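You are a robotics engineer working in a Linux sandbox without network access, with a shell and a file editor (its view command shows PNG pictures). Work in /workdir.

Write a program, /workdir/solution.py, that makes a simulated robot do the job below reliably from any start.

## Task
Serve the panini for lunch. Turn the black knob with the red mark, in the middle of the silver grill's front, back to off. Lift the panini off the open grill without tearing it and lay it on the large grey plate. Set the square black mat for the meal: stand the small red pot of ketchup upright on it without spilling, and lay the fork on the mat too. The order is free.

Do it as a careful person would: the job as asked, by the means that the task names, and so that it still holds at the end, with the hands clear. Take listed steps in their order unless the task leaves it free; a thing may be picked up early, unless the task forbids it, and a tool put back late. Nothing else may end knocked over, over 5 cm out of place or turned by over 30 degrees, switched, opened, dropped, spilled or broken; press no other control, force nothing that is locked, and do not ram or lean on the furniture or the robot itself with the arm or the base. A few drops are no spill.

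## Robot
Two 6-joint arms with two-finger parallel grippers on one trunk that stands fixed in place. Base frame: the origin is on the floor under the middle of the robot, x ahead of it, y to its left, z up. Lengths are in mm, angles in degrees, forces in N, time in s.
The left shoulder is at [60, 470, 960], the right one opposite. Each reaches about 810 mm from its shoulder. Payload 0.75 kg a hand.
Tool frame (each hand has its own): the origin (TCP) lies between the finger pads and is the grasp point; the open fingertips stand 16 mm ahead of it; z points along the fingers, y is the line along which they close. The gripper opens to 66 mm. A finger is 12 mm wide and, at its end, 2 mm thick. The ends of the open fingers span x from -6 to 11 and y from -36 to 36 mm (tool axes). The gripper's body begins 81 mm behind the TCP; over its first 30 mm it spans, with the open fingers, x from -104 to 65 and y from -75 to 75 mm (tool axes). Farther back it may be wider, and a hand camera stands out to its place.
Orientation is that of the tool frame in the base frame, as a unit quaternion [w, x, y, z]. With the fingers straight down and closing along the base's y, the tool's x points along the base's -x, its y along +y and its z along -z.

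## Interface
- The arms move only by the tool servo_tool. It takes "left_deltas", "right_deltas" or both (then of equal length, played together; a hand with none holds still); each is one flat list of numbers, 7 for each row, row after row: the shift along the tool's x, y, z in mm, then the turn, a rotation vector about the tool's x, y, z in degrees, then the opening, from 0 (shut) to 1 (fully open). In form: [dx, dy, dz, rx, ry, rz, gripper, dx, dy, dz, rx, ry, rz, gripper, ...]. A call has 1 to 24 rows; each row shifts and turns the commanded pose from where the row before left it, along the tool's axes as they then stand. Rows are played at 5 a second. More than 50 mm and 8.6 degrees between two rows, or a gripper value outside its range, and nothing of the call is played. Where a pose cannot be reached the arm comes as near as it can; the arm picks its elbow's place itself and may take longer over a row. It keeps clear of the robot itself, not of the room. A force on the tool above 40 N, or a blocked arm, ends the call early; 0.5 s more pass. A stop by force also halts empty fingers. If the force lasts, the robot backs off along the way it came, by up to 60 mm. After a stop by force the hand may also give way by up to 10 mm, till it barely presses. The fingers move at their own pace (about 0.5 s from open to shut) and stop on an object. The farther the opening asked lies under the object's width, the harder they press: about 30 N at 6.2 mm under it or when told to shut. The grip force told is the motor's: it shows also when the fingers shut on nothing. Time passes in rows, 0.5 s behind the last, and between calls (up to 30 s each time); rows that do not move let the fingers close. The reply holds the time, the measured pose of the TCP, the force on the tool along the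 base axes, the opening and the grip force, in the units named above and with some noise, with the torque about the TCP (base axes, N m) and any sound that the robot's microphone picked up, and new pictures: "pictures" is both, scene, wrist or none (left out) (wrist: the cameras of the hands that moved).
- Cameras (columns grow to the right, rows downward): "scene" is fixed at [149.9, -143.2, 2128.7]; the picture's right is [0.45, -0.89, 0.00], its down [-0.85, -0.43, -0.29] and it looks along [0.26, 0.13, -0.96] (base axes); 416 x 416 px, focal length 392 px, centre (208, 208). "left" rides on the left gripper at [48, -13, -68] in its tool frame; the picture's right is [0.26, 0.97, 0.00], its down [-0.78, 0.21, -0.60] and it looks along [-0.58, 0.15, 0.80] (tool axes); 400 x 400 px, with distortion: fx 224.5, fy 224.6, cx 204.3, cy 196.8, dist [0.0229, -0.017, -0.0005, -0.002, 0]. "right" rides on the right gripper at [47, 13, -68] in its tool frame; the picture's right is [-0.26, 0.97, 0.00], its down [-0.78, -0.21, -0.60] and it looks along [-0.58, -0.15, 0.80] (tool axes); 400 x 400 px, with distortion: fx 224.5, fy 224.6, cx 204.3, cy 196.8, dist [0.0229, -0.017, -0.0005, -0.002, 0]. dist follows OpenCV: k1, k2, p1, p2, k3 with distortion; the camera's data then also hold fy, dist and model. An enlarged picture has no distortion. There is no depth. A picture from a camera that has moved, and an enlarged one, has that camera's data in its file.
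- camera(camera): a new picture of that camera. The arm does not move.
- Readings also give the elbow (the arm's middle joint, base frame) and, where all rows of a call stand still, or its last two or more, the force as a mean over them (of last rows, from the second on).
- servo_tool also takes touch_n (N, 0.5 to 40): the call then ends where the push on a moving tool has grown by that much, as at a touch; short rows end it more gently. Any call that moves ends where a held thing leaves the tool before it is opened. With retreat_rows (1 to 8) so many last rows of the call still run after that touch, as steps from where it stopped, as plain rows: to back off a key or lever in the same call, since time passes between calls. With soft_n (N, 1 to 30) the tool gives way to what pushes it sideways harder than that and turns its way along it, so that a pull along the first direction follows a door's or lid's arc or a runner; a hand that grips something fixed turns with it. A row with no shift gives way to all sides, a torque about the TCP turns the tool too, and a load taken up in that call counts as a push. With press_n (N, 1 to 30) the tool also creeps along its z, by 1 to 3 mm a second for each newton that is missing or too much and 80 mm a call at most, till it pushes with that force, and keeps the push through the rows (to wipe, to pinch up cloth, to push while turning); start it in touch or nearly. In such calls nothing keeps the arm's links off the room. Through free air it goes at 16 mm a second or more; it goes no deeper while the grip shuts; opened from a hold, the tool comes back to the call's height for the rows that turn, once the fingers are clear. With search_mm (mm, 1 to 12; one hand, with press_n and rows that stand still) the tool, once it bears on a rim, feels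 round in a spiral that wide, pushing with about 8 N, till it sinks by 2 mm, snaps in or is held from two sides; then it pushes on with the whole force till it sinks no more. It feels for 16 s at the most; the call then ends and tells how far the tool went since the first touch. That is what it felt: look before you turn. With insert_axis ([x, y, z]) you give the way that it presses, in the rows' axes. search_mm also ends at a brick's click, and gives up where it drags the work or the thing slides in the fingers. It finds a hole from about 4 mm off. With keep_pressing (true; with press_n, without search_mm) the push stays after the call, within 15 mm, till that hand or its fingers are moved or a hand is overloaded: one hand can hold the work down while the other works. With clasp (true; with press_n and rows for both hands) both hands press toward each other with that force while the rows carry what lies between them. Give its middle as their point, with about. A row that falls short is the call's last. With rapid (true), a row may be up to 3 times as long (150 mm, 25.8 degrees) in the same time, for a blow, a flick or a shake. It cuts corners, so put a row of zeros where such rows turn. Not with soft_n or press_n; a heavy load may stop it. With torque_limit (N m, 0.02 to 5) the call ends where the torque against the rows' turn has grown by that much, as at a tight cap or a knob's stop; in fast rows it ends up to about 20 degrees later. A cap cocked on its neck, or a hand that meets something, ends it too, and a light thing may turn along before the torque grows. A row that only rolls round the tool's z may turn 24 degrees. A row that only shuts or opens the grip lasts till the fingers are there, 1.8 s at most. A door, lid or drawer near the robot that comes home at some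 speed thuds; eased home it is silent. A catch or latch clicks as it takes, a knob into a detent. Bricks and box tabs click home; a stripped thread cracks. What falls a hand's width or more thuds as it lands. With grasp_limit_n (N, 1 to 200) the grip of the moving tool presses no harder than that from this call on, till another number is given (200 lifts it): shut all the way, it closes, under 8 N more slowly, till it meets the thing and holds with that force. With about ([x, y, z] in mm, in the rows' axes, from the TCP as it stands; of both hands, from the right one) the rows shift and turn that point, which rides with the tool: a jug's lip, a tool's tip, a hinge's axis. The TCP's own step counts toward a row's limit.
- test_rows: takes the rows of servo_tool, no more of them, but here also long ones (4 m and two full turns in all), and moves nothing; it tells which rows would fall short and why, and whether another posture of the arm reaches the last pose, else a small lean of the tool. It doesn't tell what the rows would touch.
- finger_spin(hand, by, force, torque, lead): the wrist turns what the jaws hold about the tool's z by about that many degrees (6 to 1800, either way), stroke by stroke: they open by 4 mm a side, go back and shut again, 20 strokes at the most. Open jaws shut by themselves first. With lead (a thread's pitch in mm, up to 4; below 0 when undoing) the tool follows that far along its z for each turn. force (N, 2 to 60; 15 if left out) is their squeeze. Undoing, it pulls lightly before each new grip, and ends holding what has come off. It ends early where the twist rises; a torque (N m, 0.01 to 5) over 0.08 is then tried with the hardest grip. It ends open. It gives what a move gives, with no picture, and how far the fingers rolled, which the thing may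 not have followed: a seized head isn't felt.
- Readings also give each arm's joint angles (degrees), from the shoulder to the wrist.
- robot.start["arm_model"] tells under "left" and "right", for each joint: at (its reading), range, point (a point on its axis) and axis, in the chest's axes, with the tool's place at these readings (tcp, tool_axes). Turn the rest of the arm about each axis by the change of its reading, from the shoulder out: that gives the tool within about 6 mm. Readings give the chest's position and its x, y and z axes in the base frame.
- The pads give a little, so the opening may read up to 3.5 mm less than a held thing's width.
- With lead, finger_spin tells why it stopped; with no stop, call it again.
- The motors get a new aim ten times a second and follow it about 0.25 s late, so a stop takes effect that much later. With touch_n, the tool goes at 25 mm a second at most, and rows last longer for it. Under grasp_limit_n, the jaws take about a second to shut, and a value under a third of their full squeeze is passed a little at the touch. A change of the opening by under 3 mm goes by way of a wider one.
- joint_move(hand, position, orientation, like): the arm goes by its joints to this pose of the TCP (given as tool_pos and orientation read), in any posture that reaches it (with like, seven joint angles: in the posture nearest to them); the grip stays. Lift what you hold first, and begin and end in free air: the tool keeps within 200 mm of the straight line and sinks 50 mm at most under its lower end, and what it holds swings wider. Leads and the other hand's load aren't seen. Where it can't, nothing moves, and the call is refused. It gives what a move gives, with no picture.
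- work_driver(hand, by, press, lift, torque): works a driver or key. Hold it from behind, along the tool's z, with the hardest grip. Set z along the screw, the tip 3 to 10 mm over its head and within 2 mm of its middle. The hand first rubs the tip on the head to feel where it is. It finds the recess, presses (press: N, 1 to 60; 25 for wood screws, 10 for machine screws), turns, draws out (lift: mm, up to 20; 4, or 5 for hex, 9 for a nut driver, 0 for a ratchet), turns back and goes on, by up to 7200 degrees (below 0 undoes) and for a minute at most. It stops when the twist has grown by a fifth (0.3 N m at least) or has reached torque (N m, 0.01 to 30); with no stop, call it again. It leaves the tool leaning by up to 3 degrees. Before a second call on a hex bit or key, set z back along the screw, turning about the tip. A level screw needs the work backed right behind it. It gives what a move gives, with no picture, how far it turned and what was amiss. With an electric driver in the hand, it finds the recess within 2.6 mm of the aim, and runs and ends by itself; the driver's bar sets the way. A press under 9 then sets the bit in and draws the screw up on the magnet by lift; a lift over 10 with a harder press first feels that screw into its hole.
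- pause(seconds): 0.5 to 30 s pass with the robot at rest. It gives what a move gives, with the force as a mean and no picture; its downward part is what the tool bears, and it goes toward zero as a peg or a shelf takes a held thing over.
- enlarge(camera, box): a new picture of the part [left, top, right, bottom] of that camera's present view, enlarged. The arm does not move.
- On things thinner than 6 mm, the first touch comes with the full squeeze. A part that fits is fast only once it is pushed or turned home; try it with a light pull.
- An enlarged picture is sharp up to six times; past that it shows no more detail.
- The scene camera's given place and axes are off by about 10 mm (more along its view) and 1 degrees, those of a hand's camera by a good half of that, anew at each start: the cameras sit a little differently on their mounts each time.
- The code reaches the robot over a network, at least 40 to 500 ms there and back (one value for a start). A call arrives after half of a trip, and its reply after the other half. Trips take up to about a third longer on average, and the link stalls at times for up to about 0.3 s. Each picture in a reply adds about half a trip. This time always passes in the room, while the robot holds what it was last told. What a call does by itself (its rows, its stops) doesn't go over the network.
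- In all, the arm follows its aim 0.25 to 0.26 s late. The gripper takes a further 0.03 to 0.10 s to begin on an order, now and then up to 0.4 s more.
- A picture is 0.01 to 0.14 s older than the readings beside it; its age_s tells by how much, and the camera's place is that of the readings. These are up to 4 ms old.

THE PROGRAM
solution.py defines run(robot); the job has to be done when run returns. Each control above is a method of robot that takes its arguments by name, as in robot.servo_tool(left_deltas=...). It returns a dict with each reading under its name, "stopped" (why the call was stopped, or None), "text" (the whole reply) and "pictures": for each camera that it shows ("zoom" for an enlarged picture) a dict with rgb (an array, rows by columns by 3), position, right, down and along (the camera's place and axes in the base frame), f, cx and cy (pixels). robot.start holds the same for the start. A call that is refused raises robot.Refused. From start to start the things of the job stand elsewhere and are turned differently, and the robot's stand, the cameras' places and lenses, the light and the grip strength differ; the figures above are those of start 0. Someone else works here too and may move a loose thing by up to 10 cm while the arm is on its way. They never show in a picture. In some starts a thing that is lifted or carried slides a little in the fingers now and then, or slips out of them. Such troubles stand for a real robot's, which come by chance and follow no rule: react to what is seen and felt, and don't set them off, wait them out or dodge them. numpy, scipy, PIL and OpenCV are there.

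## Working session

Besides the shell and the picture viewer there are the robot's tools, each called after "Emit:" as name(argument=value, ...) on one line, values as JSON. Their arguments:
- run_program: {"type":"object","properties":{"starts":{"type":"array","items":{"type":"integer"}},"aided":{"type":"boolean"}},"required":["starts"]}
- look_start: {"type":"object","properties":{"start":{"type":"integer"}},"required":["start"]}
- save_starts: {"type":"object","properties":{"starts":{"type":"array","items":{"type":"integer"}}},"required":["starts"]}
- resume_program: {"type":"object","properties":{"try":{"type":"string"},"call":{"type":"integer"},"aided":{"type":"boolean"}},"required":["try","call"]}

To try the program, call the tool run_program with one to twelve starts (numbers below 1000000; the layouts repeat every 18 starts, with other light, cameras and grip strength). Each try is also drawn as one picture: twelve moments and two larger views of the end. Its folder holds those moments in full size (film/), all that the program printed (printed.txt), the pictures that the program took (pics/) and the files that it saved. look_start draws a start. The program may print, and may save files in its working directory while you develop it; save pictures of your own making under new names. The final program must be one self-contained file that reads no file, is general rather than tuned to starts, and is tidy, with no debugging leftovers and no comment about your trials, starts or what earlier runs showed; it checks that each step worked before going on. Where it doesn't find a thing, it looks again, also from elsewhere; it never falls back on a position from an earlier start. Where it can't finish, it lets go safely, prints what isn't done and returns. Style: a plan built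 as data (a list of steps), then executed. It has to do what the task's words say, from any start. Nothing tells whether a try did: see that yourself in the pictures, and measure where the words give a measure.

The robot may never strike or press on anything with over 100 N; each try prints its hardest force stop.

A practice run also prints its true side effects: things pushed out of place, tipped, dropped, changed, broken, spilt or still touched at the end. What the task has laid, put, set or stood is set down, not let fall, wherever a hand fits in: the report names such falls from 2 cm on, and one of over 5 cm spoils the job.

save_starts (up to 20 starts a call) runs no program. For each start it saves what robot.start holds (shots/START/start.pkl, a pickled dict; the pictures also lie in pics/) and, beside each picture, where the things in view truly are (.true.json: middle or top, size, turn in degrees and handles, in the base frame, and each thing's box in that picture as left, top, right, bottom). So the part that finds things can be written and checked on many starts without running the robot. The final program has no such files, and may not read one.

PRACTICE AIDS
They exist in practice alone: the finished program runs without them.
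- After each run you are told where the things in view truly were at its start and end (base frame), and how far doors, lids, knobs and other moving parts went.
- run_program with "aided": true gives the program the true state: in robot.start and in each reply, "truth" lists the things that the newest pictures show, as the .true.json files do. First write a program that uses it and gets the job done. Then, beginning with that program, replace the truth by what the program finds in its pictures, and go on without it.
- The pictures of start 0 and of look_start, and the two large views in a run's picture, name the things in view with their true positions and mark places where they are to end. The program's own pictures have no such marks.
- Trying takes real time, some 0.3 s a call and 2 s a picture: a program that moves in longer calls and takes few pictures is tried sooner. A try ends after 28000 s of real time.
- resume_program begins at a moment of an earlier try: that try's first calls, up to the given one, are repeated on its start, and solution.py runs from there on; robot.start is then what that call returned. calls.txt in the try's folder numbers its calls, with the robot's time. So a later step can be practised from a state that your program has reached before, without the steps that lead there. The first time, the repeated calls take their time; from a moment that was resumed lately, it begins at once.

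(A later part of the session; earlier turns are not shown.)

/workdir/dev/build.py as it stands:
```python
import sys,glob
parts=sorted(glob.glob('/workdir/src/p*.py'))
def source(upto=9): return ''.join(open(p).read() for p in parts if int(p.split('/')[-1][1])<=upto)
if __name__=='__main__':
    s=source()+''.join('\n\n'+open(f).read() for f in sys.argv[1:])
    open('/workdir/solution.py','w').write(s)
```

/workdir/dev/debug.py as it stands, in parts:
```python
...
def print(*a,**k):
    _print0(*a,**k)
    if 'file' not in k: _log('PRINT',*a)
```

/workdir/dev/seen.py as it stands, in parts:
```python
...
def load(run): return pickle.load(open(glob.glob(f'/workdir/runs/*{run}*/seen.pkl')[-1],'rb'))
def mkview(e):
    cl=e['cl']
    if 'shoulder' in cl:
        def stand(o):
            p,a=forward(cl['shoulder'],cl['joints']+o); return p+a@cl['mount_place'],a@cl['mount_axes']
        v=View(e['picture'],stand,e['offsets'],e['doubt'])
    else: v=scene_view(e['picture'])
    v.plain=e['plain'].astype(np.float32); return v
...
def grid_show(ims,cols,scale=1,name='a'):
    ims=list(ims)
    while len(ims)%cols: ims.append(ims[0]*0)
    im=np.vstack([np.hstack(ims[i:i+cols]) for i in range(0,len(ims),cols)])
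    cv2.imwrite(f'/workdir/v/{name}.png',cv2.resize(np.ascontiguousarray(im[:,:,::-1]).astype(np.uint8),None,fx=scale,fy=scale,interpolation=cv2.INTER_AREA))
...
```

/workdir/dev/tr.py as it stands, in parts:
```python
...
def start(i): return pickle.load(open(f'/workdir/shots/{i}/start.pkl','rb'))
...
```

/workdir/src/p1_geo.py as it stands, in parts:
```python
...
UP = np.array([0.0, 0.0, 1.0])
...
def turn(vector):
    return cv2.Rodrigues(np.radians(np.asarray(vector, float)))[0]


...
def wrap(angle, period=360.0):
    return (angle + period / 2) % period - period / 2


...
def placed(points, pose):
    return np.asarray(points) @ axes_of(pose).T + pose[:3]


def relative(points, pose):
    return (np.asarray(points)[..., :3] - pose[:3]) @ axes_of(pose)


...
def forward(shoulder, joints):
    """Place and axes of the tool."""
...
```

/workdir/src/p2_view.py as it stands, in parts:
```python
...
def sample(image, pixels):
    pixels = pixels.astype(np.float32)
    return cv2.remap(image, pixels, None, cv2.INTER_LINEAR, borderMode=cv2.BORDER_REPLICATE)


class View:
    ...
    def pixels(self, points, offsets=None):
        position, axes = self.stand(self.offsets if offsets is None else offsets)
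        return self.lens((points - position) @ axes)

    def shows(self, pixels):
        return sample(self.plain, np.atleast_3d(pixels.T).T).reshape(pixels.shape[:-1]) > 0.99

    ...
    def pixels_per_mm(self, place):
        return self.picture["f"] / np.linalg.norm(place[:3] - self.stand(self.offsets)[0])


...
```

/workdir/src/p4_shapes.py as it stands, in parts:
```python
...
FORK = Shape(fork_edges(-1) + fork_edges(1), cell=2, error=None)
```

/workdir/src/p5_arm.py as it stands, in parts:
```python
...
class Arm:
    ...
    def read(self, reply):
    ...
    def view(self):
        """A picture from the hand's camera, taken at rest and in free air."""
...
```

Emit:
run_program(starts=[58,59,55,45,57,56], aided=true)

```text
start 58: the program ran to its end; ended at 209 s after 189 calls; force stops 0; side effects: none; picture: runs/024_start58/film.png
truly, at the start (base frame, mm): function dial middle [622.0, -248.0, 957.0], turned to 80.5 degrees (shut 0.0, open 80.0); panini middle [718.0, -318.0, 1024.0]; dinner plate middle [398.0, -157.0, 922.0], turned 81.0 degrees; ramekin middle [348.0, 227.0, 933.0], turned -179.0 degrees; table mat top [560.0, 230.0, 916.0], turned -90.0 degrees; fork middle [418.0, 490.0, 921.0], turned -77.0 degrees; heat dial middle [622.0, -320.0, 956.0], turned to 216.0 degrees (shut 0.0, open 216.0); plastic board middle [500.0, 750.0, 915.0], turned 0.0 degrees; top right drawer unit drawer middle [492.0, -490.0, 778.0], slid to 0.0 (shut 0.0, open 475.0); table mat middle [560.0, 230.0, 913.0], turned -90.0 degrees
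truly, at the end (base frame, mm): function dial middle [622.0, -248.0, 957.0], turned to 80.5 degrees (shut 0.0, open 80.0); panini middle [718.0, -318.0, 1024.0]; dinner plate middle [398.0, -157.0, 922.0], turned 81.0 degrees; ramekin middle [348.0, 227.0, 933.0], turned -179.0 degrees; table mat top [563.0, 231.0, 916.0], turned -91.0 degrees; fork middle [604.0, 398.0, 923.0], turned 90.0 degrees; plastic board middle [500.0, 750.0, 915.0], turned 0.0 degrees
truly, parts that move: function dial turns from 0 (shut) to 80 (open) degrees: 80.5 at the start, 80.5 to 80.5 on the way, 80.5 at the end; heat dial turns from 0 (shut) to 216 (open) degrees: 216 at the start, 216 to 216 on the way, 216 at the end; top right drawer unit drawer slides from 0 (shut) to 475 (open) mm: 0 at the start, 0 to 0 on the way, 0 at the end; microwave power dial turns from 0 (shut) to 180 (open) degrees: 180 at the start, 180 to 180 on the way, 180 at the end; microwave timer dial turns from 0 (shut) to 300 (open) degrees: 0 at the start, 0 to 0 on the way, 0 at the end; left cabinet drawer slides from 0 (shut) to 475 (open) mm: 0 at the start, 0 to 0 on the way, 0 at the end; microwave door turns from 0 (shut) to 100 (open) degrees: 0 at the start, 0 to 0 on the way, 0 at the end
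0 [[614. 373. 916. 160.]] [609. 376. 916. 159.] 2
1 [[546. 411. 916.  81.]] [549. 413. 910.  81.] 2
2 [[439. 341. 916. 147.]] [440. 339. 916. 145.] 3
3 [[610. 237. 916. 159.]] [609. 237. 916. 158.] 0
4 [[602. 397. 916.  91.]] [604. 398. 916.  90.] 2

start 59: the program ran to its end; ended at 241 s after 189 calls; force stops 0; side effects: none; picture: runs/024_start59/film.png
truly, at the start (base frame, mm): function dial middle [622.0, -248.0, 957.0], turned to 80.5 degrees (shut 0.0, open 80.0); panini middle [718.0, -318.0, 1024.0]; dinner plate middle [422.0, -96.0, 922.0], turned -81.0 degrees; ramekin middle [336.0, 273.0, 933.0], turned 131.0 degrees; table mat top [610.0, 266.0, 916.0], turned 8.0 degrees; fork middle [353.0, 528.0, 921.0], turned -150.0 degrees; heat dial middle [622.0, -320.0, 956.0], turned to 216.0 degrees (shut 0.0, open 216.0); plastic board middle [500.0, 750.0, 915.0], turned 0.0 degrees; top right drawer unit drawer middle [492.0, -490.0, 778.0], slid to 0.0 (shut 0.0, open 475.0); table mat middle [610.0, 266.0, 913.0], turned 8.0 degrees
truly, at the end (base frame, mm): function dial middle [622.0, -248.0, 957.0], turned to 80.5 degrees (shut 0.0, open 80.0); panini middle [718.0, -318.0, 1024.0]; dinner plate middle [422.0, -96.0, 922.0], turned -81.0 degrees; ramekin middle [336.0, 273.0, 933.0], turned 131.0 degrees; table mat top [610.0, 265.0, 916.0], turned 8.0 degrees; fork middle [629.0, 413.0, 924.0], turned -51.0 degrees; plastic board middle [500.0, 750.0, 915.0], turned 0.0 degrees
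truly, parts that move: function dial turns from 0 (shut) to 80 (open) degrees: 80.5 at the start, 80.5 to 80.5 on the way, 80.5 at the end; heat dial turns from 0 (shut) to 216 (open) degrees: 216 at the start, 216 to 216 on the way, 216 at the end; top right drawer unit drawer slides from 0 (shut) to 475 (open) mm: 0 at the start, 0 to 0 on the way, 0 at the end; microwave power dial turns from 0 (shut) to 180 (open) degrees: 180 at the start, 180 to 180 on the way, 180 at the end; microwave timer dial turns from 0 (shut) to 300 (open) degrees: 0 at the start, 0 to 0 on the way, 0 at the end; left cabinet drawer slides from 0 (shut) to 475 (open) mm: 0 at the start, 0 to 0 on the way, 0 at the end; middle cabinet drawer slides from 0 (shut) to 475 (open) mm: 0 at the start, 0 to 0 on the way, 0 at the end; microwave door turns from 0 (shut) to 100 (open) degrees: 0 at the start, 0 to 0 on the way, 0 at the end
0 [[481. 437. 916. 136.]] [481. 436. 910. 135.] 2
1 [[632. 396. 916. 175.]] [632. 396. 916. 174.] 0
2 [[482. 310. 916. -90.]] [482. 309. 916. -91.] 0
3 [[613. 336. 916. -88.]] [614. 336. 916. -89.] 0
4 [[628. 412. 916. -50.]] [629. 413. 910. -51.] 3

start 55: the program ran to its end; ended at 169 s after 176 calls; force stops 1, the hardest at 46 N; side effects: none; picture: runs/024_start55/film.png
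truly, at the start (base frame, mm): function dial middle [622.0, -348.0, 957.0], turned to 80.5 degrees (shut 0.0, open 80.0); panini middle [718.0, -418.0, 1024.0]; dinner plate middle [430.0, -187.0, 922.0], turned -175.0 degrees; ramekin middle [377.0, 177.0, 933.0], turned -178.0 degrees; table mat top [618.0, 229.0, 916.0], turned 179.0 degrees; fork middle [344.0, 428.0, 921.0], turned 154.0 degrees; plastic board middle [500.0, 650.0, 915.0], turned 0.0 degrees
truly, at the end (base frame, mm): function dial middle [622.0, -348.0, 957.0], turned to 80.5 degrees (shut 0.0, open 80.0); panini middle [718.0, -418.0, 1024.0]; dinner plate middle [430.0, -187.0, 922.0], turned -175.0 degrees; ramekin middle [377.0, 177.0, 933.0], turned -178.0 degrees; table mat top [617.0, 237.0, 916.0], turned -180.0 degrees; fork middle [581.0, 250.0, 927.0], turned -12.0 degrees; plastic board middle [500.0, 650.0, 915.0], turned 0.0 degrees
truly, parts that move: function dial turns from 0 (shut) to 80 (open) degrees: 80.5 at the start, 80.5 to 80.5 on the way, 80.5 at the end; microwave power dial turns from 0 (shut) to 180 (open) degrees: 180 at the start, 180 to 180 on the way, 180 at the end; microwave timer dial turns from 0 (shut) to 300 (open) degrees: 0 at the start, 0 to 0 on the way, 0 at the end; left cabinet drawer slides from 0 (shut) to 475 (open) mm: 0 at the start, 0 to 0 on the way, 0 at the end; microwave door turns from 0 (shut) to 100 (open) degrees: 0 at the start, 0 to 0 on the way, 0 at the end
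0 [[ 623.  386.  916. -147.]] [ 622.  385.  910. -146.] 3
1 [[548. 383. 916.  32.]] [547. 379. 916.  32.] 2
the left arm was stopped: stopped in row 2 (left hand): the force on the tool passed its limit at 46 N (the readings are from after the stop); the commanded pose is now the measured one
2 [[ 437.  312.  916. -152.]] [547. 379. 916.  32.] 2
3 [[584. 253. 916. -11.]] [585. 249. 916. -11.] 0
the left arm was stopped: stopped in row 2 (left hand): the held thing left the tool; the commanded pose is now the measured one
4 [[ 569.  355.  916. -115.]] [581. 250. 916. -12.] 0

start 45: the program ran to its end; ended at 76 s after 55 calls; force stops 0; side effects: none; picture: runs/024_start45/film.png
truly, at the start (base frame, mm): function dial middle [622.0, -248.0, 957.0], turned to 80.5 degrees (shut 0.0, open 80.0); panini middle [718.0, -318.0, 1024.0]; dinner plate middle [421.0, -127.0, 922.0], turned -51.0 degrees; ramekin middle [306.0, 208.0, 933.0], turned -134.0 degrees; table mat top [560.0, 230.0, 916.0], turned -90.0 degrees; fork middle [520.0, 511.0, 921.0], turned -134.0 degrees; heat dial middle [622.0, -320.0, 956.0], turned to 216.0 degrees (shut 0.0, open 216.0); table mat middle [560.0, 230.0, 913.0], turned -90.0 degrees; top right drawer unit drawer middle [492.0, -490.0, 778.0], slid to 0.0 (shut 0.0, open 475.0)
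truly, at the end (base frame, mm): function dial middle [622.0, -248.0, 957.0], turned to 80.5 degrees (shut 0.0, open 80.0); panini middle [718.0, -318.0, 1024.0]; dinner plate middle [421.0, -127.0, 922.0], turned -51.0 degrees; ramekin middle [306.0, 208.0, 933.0], turned -134.0 degrees; table mat top [560.0, 230.0, 916.0], turned -90.0 degrees; fork middle [538.0, 385.0, 924.0], turned -55.0 degrees; plastic board middle [500.0, 750.0, 915.0], turned 0.0 degrees
truly, parts that move: function dial turns from 0 (shut) to 80 (open) degrees: 80.5 at the start, 80.5 to 80.5 on the way, 80.5 at the end; heat dial turns from 0 (shut) to 216 (open) degrees: 216 at the start, 216 to 216 on the way, 216 at the end; top right drawer unit drawer slides from 0 (shut) to 475 (open) mm: 0 at the start, 0 to 0 on the way, 0 at the end; middle cabinet drawer slides from 0 (shut) to 475 (open) mm: 0 at the start, 0 to 0 on the way, 0 at the end; microwave power dial turns from 0 (shut) to 180 (open) degrees: 180 at the start, 180 to 180 on the way, 180 at the end; microwave timer dial turns from 0 (shut) to 300 (open) degrees: 0 at the start, 0 to 0 on the way, 0 at the end; microwave door turns from 0 (shut) to 100 (open) degrees: 0 at the start, 0 to 0 on the way, 0 at the end
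0 [[536. 385. 916. -57.]] [538. 385. 910. -55.] 3
Traceback (most recent call last):
  File "solution.py", line 1227, in run
    if k.pot.gap(*k.fork.footprint(sp))[0]<45 or k.plate.gap(*k.fork.footprint(sp))[0]<30 or p[0]>640: continue
       ~~~~~~~~~^^^^^^^^^^^^^^^^^^^^^^^
  File "solution.py", line 673, in gap
    own, own_radii = self.footprint(self.pose)
                     ~~~~~~~~~~~~~~^^^^^^^^^^^
  File "solution.py", line 669, in footprint
    return poses[..., None, :3] + along[:, None] * heading(poses[..., None, 3]), radii
           ~~~~~^^^^^^^^^^^^^^^
TypeError: 'NoneType' object is not subscriptable

start 57: the program ran to its end; ended at 184 s after 181 calls; force stops 0; side effects: fork was let fall 2 cm into its place; picture: runs/024_start57/film.png
truly, at the start (base frame, mm): function dial middle [622.0, -298.0, 957.0], turned to 80.5 degrees (shut 0.0, open 80.0); panini middle [718.0, -368.0, 1024.0]; dinner plate middle [394.0, -169.0, 922.0], turned 84.0 degrees; ramekin middle [320.0, 214.0, 933.0], turned -1.0 degrees; table mat top [586.0, 177.0, 916.0], turned 4.0 degrees; fork middle [500.0, 475.0, 921.0], turned 37.0 degrees; plastic board middle [500.0, 700.0, 915.0], turned 0.0 degrees; heat dial middle [622.0, -370.0, 956.0], turned to 216.0 degrees (shut 0.0, open 216.0); top right drawer unit drawer middle [492.0, -540.0, 778.0], slid to 0.0 (shut 0.0, open 475.0); left cabinet drawer middle [492.0, 605.0, 778.0], slid to 0.0 (shut 0.0, open 475.0)
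truly, at the end (base frame, mm): function dial middle [622.0, -298.0, 957.0], turned to 80.5 degrees (shut 0.0, open 80.0); panini middle [718.0, -368.0, 1024.0]; dinner plate middle [394.0, -169.0, 922.0], turned 84.0 degrees; ramekin middle [320.0, 214.0, 933.0], turned -1.0 degrees; table mat top [590.0, 182.0, 916.0], turned 2.0 degrees; fork middle [560.0, 152.0, 927.0], turned -93.0 degrees; plastic board middle [500.0, 700.0, 915.0], turned 0.0 degrees
truly, parts that move: function dial turns from 0 (shut) to 80 (open) degrees: 80.5 at the start, 80.5 to 80.5 on the way, 80.5 at the end; heat dial turns from 0 (shut) to 216 (open) degrees: 216 at the start, 216 to 216 on the way, 216 at the end; top right drawer unit drawer slides from 0 (shut) to 475 (open) mm: 0 at the start, 0 to 0 on the way, 0 at the end; left cabinet drawer slides from 0 (shut) to 475 (open) mm: 0 at the start, 0 to 0 on the way, 0 at the end; microwave power dial turns from 0 (shut) to 180 (open) degrees: 180 at the start, 180 to 180 on the way, 180 at the end; microwave timer dial turns from 0 (shut) to 300 (open) degrees: 0 at the start, 0 to 0 on the way, 0 at the end; middle cabinet drawer slides from 0 (shut) to 475 (open) mm: 0 at the start, 0 to 0 on the way, 0 at the end; microwave door turns from 0 (shut) to 100 (open) degrees: 0 at the start, 0 to 0 on the way, 0 at the end
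0 [[ 531.  304.  916. -105.]] [ 530.  300.  916. -104.] 3
1 [[534. 299. 916. -60.]] [534. 298. 916. -59.] 3
the left arm was stopped: stopped in row 20 (left hand): the held thing left the tool; the commanded pose is now the measured one
2 [[436.  86. 916.  18.]] [458. 200. 916. -19.] 3
3 [[558. 142. 916. -91.]] [559. 144. 916. -91.] 0
the left arm was stopped: stopped in row 3 (left hand): the held thing left the tool; the commanded pose is now the measured one
4 [[496. 318. 916.  80.]] [560. 152. 916. -93.] 0

start 56: the program ran to its end; ended at 257 s after 189 calls; force stops 0; side effects: none; picture: runs/024_start56/film.png
truly, at the start (base frame, mm): function dial middle [622.0, -399.0, 957.0], turned to 80.5 degrees (shut 0.0, open 80.0); panini middle [718.0, -468.0, 1024.0]; dinner plate middle [381.0, -282.0, 922.0], turned 80.0 degrees; ramekin middle [332.0, 108.0, 933.0], turned 122.0 degrees; table mat top [560.0, 80.0, 916.0], turned -90.0 degrees; fork middle [500.0, 320.0, 921.0], turned 180.0 degrees; plastic board middle [500.0, 600.0, 915.0], turned 0.0 degrees; heat dial middle [622.0, -470.0, 956.0], turned to 216.0 degrees (shut 0.0, open 216.0)
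truly, at the end (base frame, mm): function dial middle [622.0, -399.0, 957.0], turned to 80.5 degrees (shut 0.0, open 80.0); panini middle [718.0, -468.0, 1024.0]; dinner plate middle [381.0, -282.0, 922.0], turned 80.0 degrees; ramekin middle [332.0, 108.0, 933.0], turned 122.0 degrees; table mat top [558.0, 79.0, 916.0], turned -92.0 degrees; fork middle [551.0, 259.0, 921.0], turned 177.0 degrees; plastic board middle [500.0, 600.0, 915.0], turned 0.0 degrees
truly, parts that move: function dial turns from 0 (shut) to 80 (open) degrees: 80.5 at the start, 80.5 to 80.5 on the way, 80.5 at the end; heat dial turns from 0 (shut) to 216 (open) degrees: 216 at the start, 216 to 216 on the way, 216 at the end; microwave power dial turns from 0 (shut) to 180 (open) degrees: 180 at the start, 180 to 180 on the way, 180 at the end; microwave timer dial turns from 0 (shut) to 300 (open) degrees: 0 at the start, 0 to 0 on the way, 0 at the end; microwave door turns from 0 (shut) to 100 (open) degrees: 0 at the start, 0 to 0 on the way, 0 at the end; middle cabinet drawer slides from 0 (shut) to 475 (open) mm: 0 at the start, 0 to 0 on the way, 0 at the end
0 [[481. 249. 916. 177.]] [479. 247. 910. 175.] 0
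1 [[ 622.  258.  916. -149.]] [ 620.  256.  910. -151.] 2
2 [[440. 171. 916. 102.]] [438. 169. 916. 100.] 0
3 [[564.  82. 916. 106.]] [558.  82. 916. 104.] 0
4 [[555. 258. 916. 179.]] [551. 259. 910. 177.] 0
```

```bash
cd /workdir && cat > dev/fk.py <<'EOF'
import sys; _a=sys.argv; __name__='m'
exec(open('/workdir/dev/seen.py').read())
D=[]
for f in sorted(glob.glob('/workdir/runs/*/fork.pkl')):
    for j,e in enumerate(pickle.load(open(f,'rb'))): e['run']=f.split('/')[-2]; e['j']=j; D.append(e)
def top(v,p,half=(130,60),cell=1.0,z=6):
    x,y=np.mgrid[-half[0]:half[0]:cell,-half[1]:half[1]:cell]
    px=v.pixels(placed(np.stack([x,y,0*x+z],-1),p))
    return (sample(v.rgb,px)*v.shows(px)[...,None]).transpose(1,0,2)
EOF
python - <<'EOF'
exec(open('/workdir/dev/fk.py').read())
ims=[]
S=[i for i,e in enumerate(D) if e['kind']=='scene' and i+3<len(D) and D[i+3]['kind']=='hand20' and D[i+1]['kind']=='hand55']
print(len(D),len(S))
for i in S[::2][:14]:
    for e in D[i:i+4]: ims.append(top(mkview(e),e['true'],half=(150,50)))
grid_show(ims,4)
EOF
```

```text
109 25
```

View /workdir/v/a.png

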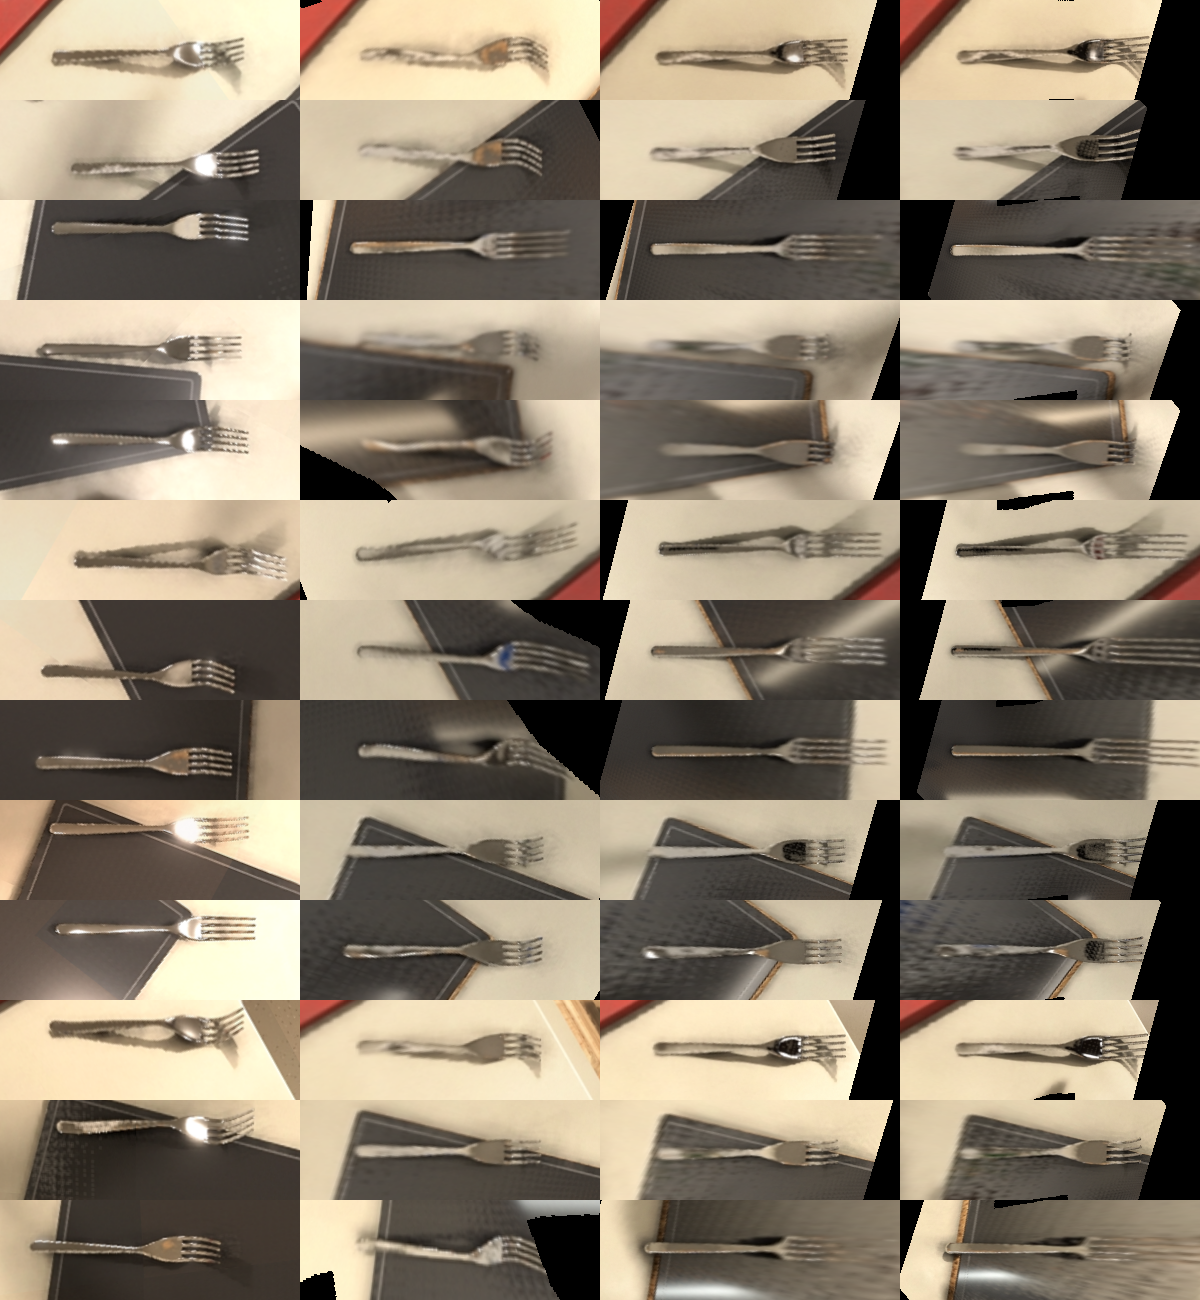

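```bash
cd /workdir && cat >> dev/fk.py <<'EOF'
def ztrue(e):
    t=e['truth']['fork']; return t
def top3(v,p,zx,zz,half=(125,30),cell=0.5):
    x,y=np.mgrid[-half[0]:half[0]:cell,-half[1]:half[1]:cell]
    px=v.pixels(placed(np.stack([x,y,np.interp(x,zx,zz)],-1),p))
    return (sample(v.rgb,px)*v.shows(px)[...,None]).transpose(1,0,2)
EOF
python - <<'EOF'
exec(open('/workdir/dev/fk.py').read())
S=[i for i,e in enumerate(D) if e['kind']!='scene' and e['truth']['fork']['tilt']==0]
print(len(S))
zx=np.array([-95,-60,-25,10,22,38,55,75,95.])
z0=np.array([2,6,10,12,9,5,4,9,19.]); w0=np.array([6,5.5,4.5,3,6,12,12.5,12,11.])
xs=np.linspace(-92,92,60)
V=[]
for i in S:
    e=D[i]; v=mkview(e); L=cv2.GaussianBlur(np.log(v.rgb+40),(0,0),0.7); V.append((v,L,e['true'].copy()))
def score(v,L,p,z,w,sp=1.5):
    tot=0
    for s in(-1,1):
        P=np.c_[xs,s*np.interp(xs,zx,w),np.interp(xs,zx,z)]
        a,b=(v.pixels(placed(P+[0,s*d,0],p))[None] for d in(sp,-sp))
        d=np.abs(sample(L,a)-sample(L,b)).mean(-1)*v.shows(a)
        tot+=np.tanh(d/0.25).mean()
    return tot/2
z,w=z0.copy(),w0.copy(); P=[p for _,_,p in V]
for it in range(3):
    for k,(v,L,p0) in enumerate(V):
        c=[(score(v,L,q,z,w),q) for dy in np.arange(-8,8.1,1) for dx in(-6,0,6) for da in(-2,-1,0,1,2) for q in [np.r_[placed([dx,dy,0],p0),p0[3]+da,0,0]]]
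        P[k]=max(c,key=lambda t:t[0])[1]
    tot=lambda z,w:np.mean([score(v,L,p,z,w) for (v,L,_),p in zip(V,P)])
    for j in range(len(zx)):
        for arr,steps in((z,(-3,-1.5,0,1.5,3)),(w,(-1.5,-.7,0,.7,1.5))):
            b=arr[j]; r=[]
            for s in steps: arr[j]=b+s; r.append(tot(z,w))
            arr[j]=b+steps[np.argmax(r)]
    print(round(tot(z,w),3),z,w)
print(np.array([np.r_[relative(p,p0)[:2],p[3]-p0[3]] for (_,_,p0),p in zip(V,P)]).T)
grid_show([top3(v,p,zx,z) for (v,_,_),p in list(zip(V,P))[::2][:21]],3,0.8)
EOF
```

```text
45
0.699 [ 2.   4.5 10.  12.   9.   5.   4.   7.5 20.5] [ 6.   5.5  3.8  2.3  6.  12.  12.5 12.  10.3]
0.703 [ 2.   3.  10.  12.   9.   5.   2.5  6.  22. ] [ 6.   5.5  3.8  2.3  6.  12.  12.5 12.  10.3]
0.705 [ 2.   3.  10.  12.   9.   5.   2.5  6.  22. ] [ 6.   5.5  3.8  2.3  6.  12.  12.5 12.  10.3]
[[ 6.  6.  6. -6.  6.  6. -0.  6.  6. -6.  0.  0. -6. -6. -6.  6.  0.  0.  0. -6.  0.  6.  6.  6.  0.  6.  6. -6. -6. -6. -0.  0.  0.  6. -0. -0.  0. -0. -0.  6. -0.
   0.  6. -6. -6.]
 [ 3.  3.  2.  0.  5.  4. -4. -2. -1. -5. -5. -3. -4. -4. -3. -2.  0.  0.  0.  0.  0. -1. -3. -1.  3.  1.  1. -6.  3.  3.  3.  2.  0. -4. -3. -3.  1.  3.  2. -1. -4.
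  -3. -0. -2. -2.]
 [-2. -2. -2.  0.  0. -1. -1. -1. -1. -2.  1.  1. -2.  1.  2.  2.  1.  1.  0.  2.  2. -2. -1. -1.  0.  0.  0. -1.  0.  0.  0.  0.  0.  0.  0.  0.  0.  0.  0.  1.  0.
   0.  1.  0.  0.]]
```

View /workdir/v/a.png

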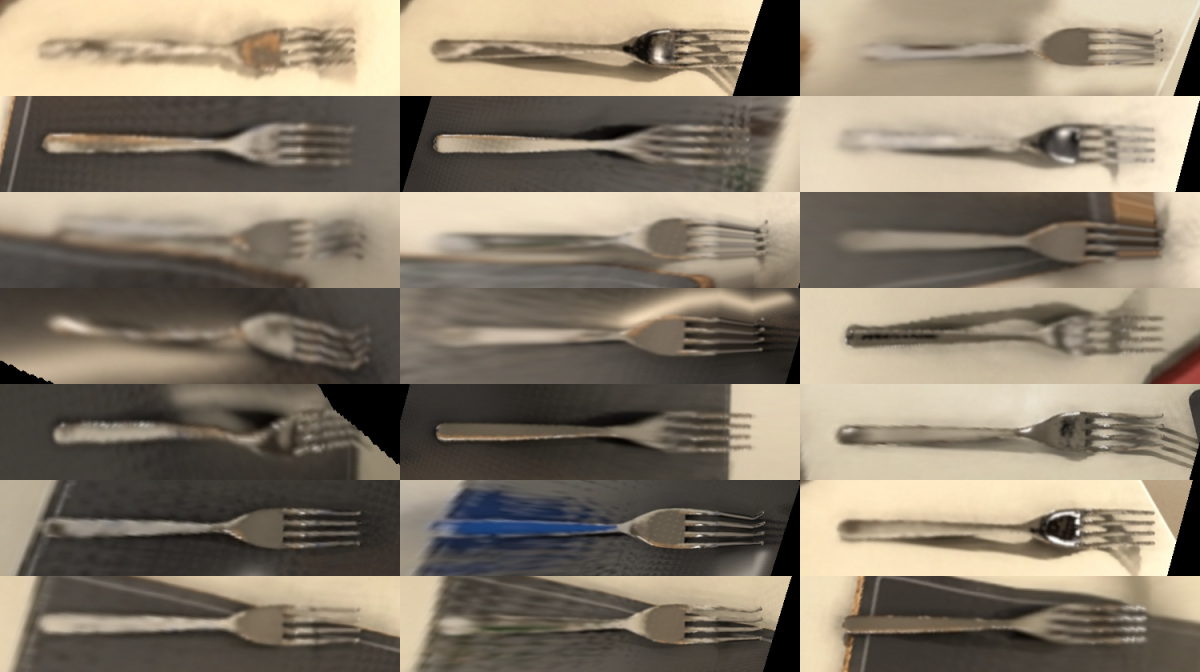

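```bash
cd /workdir && cat > dev/fk2.py <<'EOF'
exec(open('/workdir/dev/fk.py').read())
ZX=np.array([-97,-60,-25,10,22,38,55,75,95.]); ZZ=np.array([2,4,10,12,9,5,3,7,21.]); ZW=np.array([6,5.5,4,2.5,6,12,12.5,12,10.5])
def sil(xs,s,extra=0): return np.c_[xs,s*(np.interp(xs,ZX,ZW)+extra),np.interp(xs,ZX,ZZ)]
def srch(view,terms,around,reach,yaws,cell=2):
    """terms: (measure,hi,lo,step,weight,unsigned)"""
    inner=np.ceil(np.broadcast_to(reach,2)/cell).astype(int); rim=int(140/cell)+2
    xs,ys=(around[i]+cell*np.arange(-inner[i]-rim,inner[i]+rim+1) for i in(0,1))
    grid=np.stack(np.broadcast_arrays(xs[:,None],ys,around[2]),-1)
    rgb=cv2.GaussianBlur(view.rgb,(0,0),max(.3,.3*cell*view.pixels_per_mm(around)))
    @functools.lru_cache(None)
    def tv(m,l):
        px=view.pixels(grid+l*cell*UP); return np.where(view.shows(px),m(sample(rgb,px)),np.nan).astype(np.float32)
    win=lambda m,c:tv(m,c[2])[rim+c[0]:,rim+c[1]:][:2*inner[0]+1,:2*inner[1]+1]
    best=np.full(2*inner+1,-9.,np.float32); by=np.zeros_like(best)
    W=sum(len(t[1])*t[4] for t in terms if t[4]>0)
    for yaw in yaws:
        R=turn([0,0,yaw]).T; tot=np.zeros(best.shape,np.float32)
        for m,hi,lo,step,w,uns in terms:
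            sub=np.zeros_like(tot)
            for a,b in zip(np.round(hi@R/cell).astype(int).tolist(),np.round(lo@R/cell).astype(int).tolist()):
                r=cv2.patchNaNs(cv2.absdiff(win(m,a),win(m,b)) if uns else win(m,a)-win(m,b),0)
                sub+=np.clip(r,-step,step)
            tot+=sub*(w/step/W)
        by[tot>best]=yaw; best=np.maximum(best,tot)
    return best,by,grid[rim:-rim,rim:-rim]
def L1(rgb): return np.log(rgb.mean(2)+40)
def apart(rgb):
    g=np.log(cv2.medianBlur(rgb.astype(np.uint8),31)+np.float32(40)); return cv2.GaussianBlur(np.abs(np.log(rgb+40)-g).mean(2),(0,0),1.0)
def edgy(rgb):
    l=np.log(rgb+40); return cv2.morphologyEx(l,cv2.MORPH_GRADIENT,np.ones((3,3))).mean(2)
def edgys(rgb): return np.log(cv2.GaussianBlur(edgy(rgb),(0,0),0.8)+0.04)
def old(m): return [(m,e.points+e.span*e.rising,e.points-e.span*e.rising,e.step,1,False) for e in FORK.edges]
XS=np.linspace(-92,92,20)
def both(f): return np.vstack([f(-1),f(1)])
def oriented(sp=2.2,step=.25,lam=1,out=9,xs=XS,endw=1):
    T=[(L1,both(lambda s:sil(xs,s,-sp)),both(lambda s:sil(xs,s,sp)),step,1,True),
       (L1,both(lambda s:sil(xs,s,out-sp)),both(lambda s:sil(xs,s,out+sp)),step,-lam,True)]
    return T
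def iso(m,out=10,step=.8,ends=2):
    hi=both(lambda s:sil(XS,s,-1)); lo=both(lambda s:sil(XS,s,out))
    eh=both(lambda s:sil(np.r_[-92,88.].repeat(ends),s,-2)); el=eh+np.sign(eh[:,:1])*[1,0,0]*np.tile(np.linspace(16,26,ends),4)[:,None]
    return [(m,hi,lo,step,1,False),(m,eh,el,step,1,False)]
def evaluate(terms,idx,stride=2.):
    out=[]
    for i in idx:
        e=D[i]; v=mkview(e); t=e['true'].copy(); sc=e['kind']=='scene'
        around=np.r_[540,330,913,0,0,0] if sc else t
        reach=[290,350] if sc else 50
        yaws=np.arange(0,360,3.)+t[3] if sc else np.r_[np.arange(-20,21,stride),180+np.arange(-20,21,stride)]+t[3]
        da=np.abs(wrap(yaws-t[3])); tol=40 if sc else 9
        r=[]
        for sel in (da<=7,da>=173,(da>7)&(da<173)):
            b,by,g=srch(v,terms,around,reach,yaws[sel]); rel=relative(g,t); near=(np.abs(rel[...,1])<tol)&(np.abs(rel[...,0])<(40 if sc else 22))
            r.append((b,near,rel,by))
        b,near,rel,by=r[0]; k=np.unravel_index(np.where(near,b,-9).argmax(),b.shape); true=b[k]
        flip=r[1][0][(np.abs(rel[...,1])<tol)&(np.abs(rel[...,0])<60)].max()
        far=(np.abs(rel[...,1])>tol+14)|(np.abs(rel[...,0])>120)
        false=max(x[0][far].max() for x in r)
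        out.append([true,flip,false,*rel[k][:2],wrap(by[k]-t[3])])
    return np.array(out)
def report(name,terms,kinds=('hand55','h115','h55'),sub=1):
    K={'scene':[i for i,e in enumerate(D) if e['kind']=='scene'],'hand55':[i for i,e in enumerate(D) if e['kind']=='hand55']}
    K['h115']=[i+1 for i in K['hand55']]; K['h55']=[i+2 for i in K['hand55']]
    for k in kinds:
        o=evaluate(terms,K[k][::sub]); q=lambda a,p:'%.2f'%np.percentile(a,p)
        print('%-14s %-6s true min %s 10%% %s med %s | flip-margin min %s med %s | false max %s med %s margin min %s | dx %.0f±%.0f dy ±%.1f da ±%.1f'%(name,k,q(o[:,0],0),q(o[:,0],10),q(o[:,0],50),q(o[:,0]-o[:,1],0),q(o[:,0]-o[:,1],50),q(o[:,2],100),q(o[:,2],50),q(o[:,0]-o[:,2],0),o[:,3].mean(),o[:,3].std(),o[:,4].std(),o[:,5].std()),flush=True)
EOF
cat > /tmp/x1.py <<'EOF'
exec(open('/workdir/dev/fk2.py').read())
cv2.setNumThreads(1)
A={'0':[('old',old(thinness)),('old apart',old(apart)),('iso apart',iso(apart,step=.2))],'1':[('iso edgy',iso(edgys)),('orient',oriented()),('orient.5',oriented(lam=.5))]}[_a[1]]
for n,t in A: report(n,t)
EOF
time (python /tmp/x1.py 0 > /tmp/o0 2>&1 & python /tmp/x1.py 1 > /tmp/o1 2>&1; wait); cat /tmp/o0 /tmp/o1
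```

```text
old            hand55 true min 0.00 10% 0.12 med 0.56 | flip-margin min -0.10 med 0.07 | false max 0.52 med 0.33 margin min -0.35 | dx 1±11 dy ±5.0 da ±3.1
old            h115   true min 0.00 10% 0.21 med 0.56 | flip-margin min -0.16 med 0.08 | false max 0.83 med 0.34 margin min -0.25 | dx 2±10 dy ±5.5 da ±3.2
old            h55    true min 0.02 10% 0.21 med 0.54 | flip-margin min -0.20 med 0.06 | false max 0.61 med 0.36 margin min -0.24 | dx 0±13 dy ±6.3 da ±2.9
old apart      hand55 true min 0.12 10% 0.46 med 0.80 | flip-margin min -0.06 med 0.08 | false max 0.56 med 0.40 margin min -0.12 | dx -0±8 dy ±4.6 da ±2.9
old apart      h115   true min 0.00 10% 0.59 med 0.79 | flip-margin min -0.09 med 0.13 | false max 0.82 med 0.41 margin min -0.11 | dx -3±10 dy ±3.9 da ±2.5
old apart      h55    true min 0.39 10% 0.50 med 0.68 | flip-margin min -0.18 med 0.07 | false max 0.78 med 0.39 margin min -0.15 | dx -3±11 dy ±5.6 da ±2.8
iso apart      hand55 true min 0.05 10% 0.39 med 0.71 | flip-margin min -0.03 med 0.15 | false max 0.51 med 0.30 margin min -0.17 | dx 1±8 dy ±4.2 da ±2.5
iso apart      h115   true min 0.00 10% 0.42 med 0.69 | flip-margin min -0.10 med 0.13 | false max 0.82 med 0.34 margin min -0.39 | dx -3±8 dy ±4.3 da ±1.9
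iso apart      h55    true min 0.39 10% 0.47 med 0.61 | flip-margin min -0.13 med 0.11 | false max 0.70 med 0.36 margin min -0.12 | dx -4±9 dy ±5.2 da ±2.0
iso edgy       hand55 true min 0.11 10% 0.65 med 0.85 | flip-margin min -0.01 med 0.22 | false max 0.68 med 0.35 margin min -0.14 | dx -0±7 dy ±3.7 da ±2.5
iso edgy       h115   true min 0.00 10% 0.74 med 0.89 | flip-margin min -0.01 med 0.20 | false max 0.79 med 0.38 margin min -0.03 | dx -3±10 dy ±3.8 da ±2.1
iso edgy       h55    true min 0.43 10% 0.74 med 0.84 | flip-margin min -0.00 med 0.19 | false max 0.90 med 0.45 margin min -0.01 | dx -5±9 dy ±4.3 da ±1.8
orient         hand55 true min 0.06 10% 0.37 med 0.55 | flip-margin min 0.01 med 0.13 | false max 0.49 med 0.22 margin min -0.12 | dx -1±9 dy ±4.5 da ±2.3
orient         h115   true min 0.00 10% 0.48 med 0.64 | flip-margin min 0.00 med 0.19 | false max 0.61 med 0.24 margin min -0.01 | dx -3±9 dy ±3.2 da ±1.6
orient         h55    true min 0.33 10% 0.44 med 0.60 | flip-margin min -0.02 med 0.18 | false max 0.74 med 0.28 margin min -0.21 | dx -4±8 dy ±4.2 da ±1.2
orient.5       hand55 true min 0.07 10% 0.49 med 0.65 | flip-margin min 0.01 med 0.14 | false max 0.58 med 0.31 margin min -0.13 | dx 1±9 dy ±4.1 da ±2.1
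orient.5       h115   true min 0.00 10% 0.60 med 0.77 | flip-margin min 0.00 med 0.19 | false max 0.69 med 0.34 margin min -0.01 | dx -2±9 dy ±3.2 da ±1.7
orient.5       h55    true min 0.37 10% 0.59 med 0.73 | flip-margin min 0.03 med 0.18 | false max 0.77 med 0.38 margin min -0.06 | dx -3±8 dy ±3.8 da ±1.3
real	1m16.449s
user	1m53.473s
sys	0m7.309s
```

```bash
cd /workdir && cat > /tmp/x2.py <<'EOF'
exec(open('/workdir/dev/fk2.py').read())
H=[i for i,e in enumerate(D) if e['kind']!='scene']
o=evaluate(iso(edgys),H)
m=np.minimum(o[:,0]-o[:,2],(o[:,0]-o[:,1])*2); ims=[]
for k in np.argsort(m)[:12]:
    e=D[H[k]]; print(H[k],e['run'],e['kind'],o[k].round(2).tolist(),e['true'][:4],e['truth']['fork']['tilt'])
    ims.append(top(mkview(e),e['true'],half=(170,90)))
grid_show(ims,4)
EOF
python /tmp/x2.py
```

```text
14 024_start55 hand55 [0.11, 0.06, 0.25, 1.48, 6.15, -6.0] [547. 379. 908.  32.] 2
35 024_start56 hand20 [0.68, 0.49, 0.71, -9.13, -4.09, 2.0] [ 620.  256.  909. -151.] 2
106 024_start59 hand20 [0.81, 0.83, 0.52, -16.03, -1.72, 0.0] [614. 336. 916. -89.] 0
30 024_start56 hand55 [0.59, 0.59, 0.3, -3.98, -0.35, -4.0] [479. 247. 910. 175.] 0
61 024_start57 hand20 [0.73, 0.73, 0.33, -6.26, -6.39, 0.0] [458. 200. 909. -19.] 3
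15 024_start55 hand20 [0.0, 0.0, 0.0, -21.84, 6.57, -6.0] [547. 379. 908.  32.] 2
59 024_start57 hand55 [0.72, 0.71, 0.32, 20.93, -5.49, 0.0] [458. 200. 909. -19.] 3
34 024_start56 hand55 [0.59, 0.46, 0.56, -4.47, 0.19, 6.0] [ 620.  256.  909. -151.] 2
49 024_start57 hand20 [0.77, 0.73, 0.38, -4.81, -6.39, -2.0] [500. 475. 910.  37.] 0
107 024_start59 hand20 [0.82, 0.78, 0.57, -14.07, -3.76, -2.0] [614. 336. 916. -89.] 0
102 024_start59 hand20 [0.88, 0.67, 0.79, -1.93, -4.03, 0.0] [482. 309. 916. -91.] 0
70 024_start58 hand20 [0.43, 0.38, 0.23, -6.32, -0.27, 0.0] [481. 494. 910. -74.] 0
```

View /workdir/v/a.png

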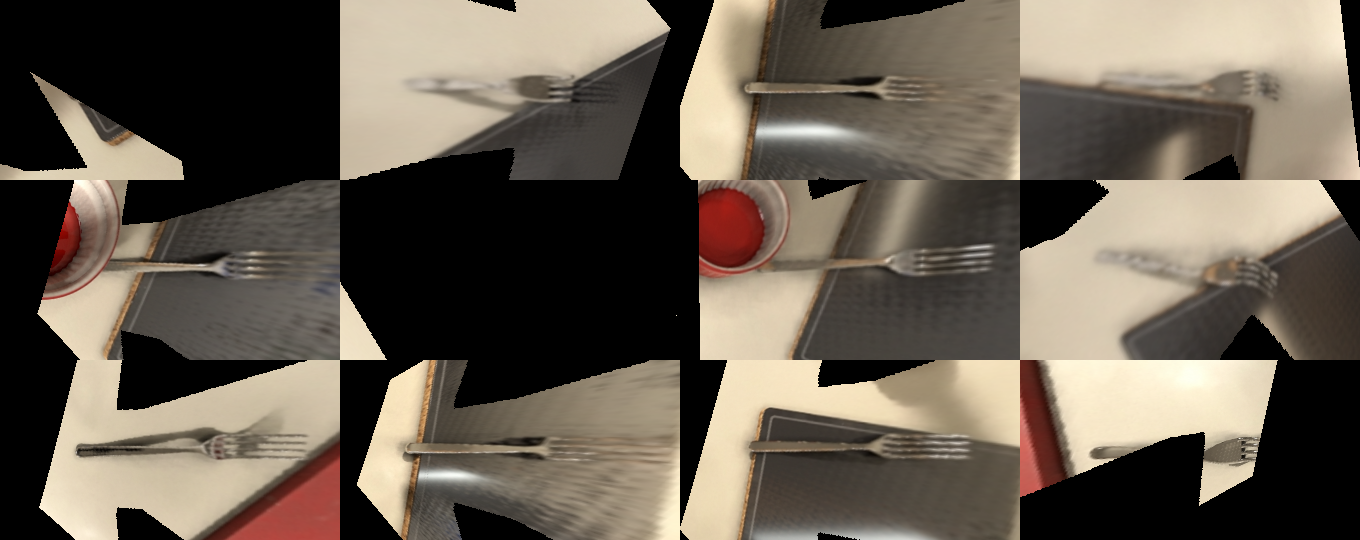

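```bash
cd /workdir && python - <<'EOF'
exec(open('/workdir/dev/fk.py').read())
for i in range(8,21):
    e=D[i]
    if 'joints' in e['cl']:
        p,a=forward(e['cl']['shoulder'],e['cl']['joints']+e['offsets']); print(i,e['kind'],e['cl']['joints'],p,Rotation.from_matrix(a).as_euler('ZYZ',degrees=True)-[0,90,0],e['around'][:4])
    else: print(i,'scene',e['true'])
EOF
sed -n 66,100p runs/024_start55/calls.txt | cut -c1-150
```

```text
8 hand20 [ 24.4 -45.  154.6 -42.6  49.3  68.9] [278.1 459.1 958.9] [-25.9  50.3  -0.1] [344. 428. 910. 154.]
9 scene [ 622.  385.  909. -146.    0.    0.]
10 hand55 [-8.  -2.6 88.1 -2.7 73.5 -1.8] [ 471.7  405.4 1097.1] [-9.2 69.3 -0.7] [ 622.  385.  910. -146.]
11 hand20 [-23.6  17.8  75.5  19.6  73.1 -64. ] [ 540.6  330.  1027.4] [32.4 64.6 -1.7] [ 622.  385.  910. -146.]
12 hand20 [-19.6  24.1  76.6  19.7  65.4 -62.6] [572.5 351.4 970.4] [33.5 65.1 -0.4] [ 622.  385.  910. -146.]
13 scene [547. 379. 908.  32.   0.   0.]
14 hand55 [  9.1  34.8  59.3 -12.5 115.7 175. ] [480.1 498.8 978.5] [-154.    58.3   16. ] [547. 379. 916.  32.]
15 hand20 [ 17.7   6.4 103.8 -12.7  85.6 144.6] [377.2 528.6 957.7] [-129.    71.    -2.4] [547. 379. 916.  32.]
16 scene [547. 379. 908.  32.   0.   0.]
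17 hand55 [ -9.7 -15.4 101.3  -2.4  74.1  -0.9] [ 399.7  406.5 1097. ] [-11.3  70.3  -0.7] [547. 379. 916.  32.]
18 hand20 [-32.1   2.7  96.7  21.6  70.8 -72.1] [ 442.2  313.2 1025. ] [31.7 65.3 -0.3] [547. 379. 916.  32.]
19 hand20 [-27.3   7.7 100.   22.5  61.  -70.8] [472.2 333.1 974.9] [31.4 65.1 -0.4] [547. 379. 916.  32.]
20 scene [585. 249. 916. -11.   0.   0.]
66 66.1 s servo_tool
67 71.5 s servo_tool
68 74.7 s servo_tool
69 74.7 s enlarge
70 75.6 s servo_tool
71 76.3 s servo_tool
72 77.7 s servo_tool
73 79.1 s servo_tool
74 80.5 s servo_tool
75 81.4 s servo_tool
76 83.0 s servo_tool
77 84.3 s servo_tool
78 84.3 s camera
79 84.4 s enlarge
80 84.6 s enlarge
81 84.7 s enlarge
82 84.8 s enlarge
83 84.8 s enlarge
84 85.0 s enlarge
85 85.0 s enlarge
86 85.2 s enlarge
87 85.2 s enlarge
88 86.8 s camera
89 88.3 s servo_tool
90 89.3 s pause
91 89.4 s camera
92 91.8 s servo_tool
93 92.8 s pause
94 92.9 s camera
95 94.0 s servo_tool
96 95.2 s servo_tool
97 96.8 s servo_tool
98 98.7 s servo_tool
99 104.0 s servo_tool
100 107.8 s servo_tool
```

```bash
cd /workdir && cat > /tmp/t1.py <<'EOF'
np.set_printoptions(suppress=True,precision=1,linewidth=170)
def run(robot):
    print({k:v for k,v in robot.start.items() if k not in('pictures','truth','arm_model','text')})
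    print(robot.start['text'][:900])
EOF
python dev/build.py /tmp/t1.py
```

```text
(no output)
```

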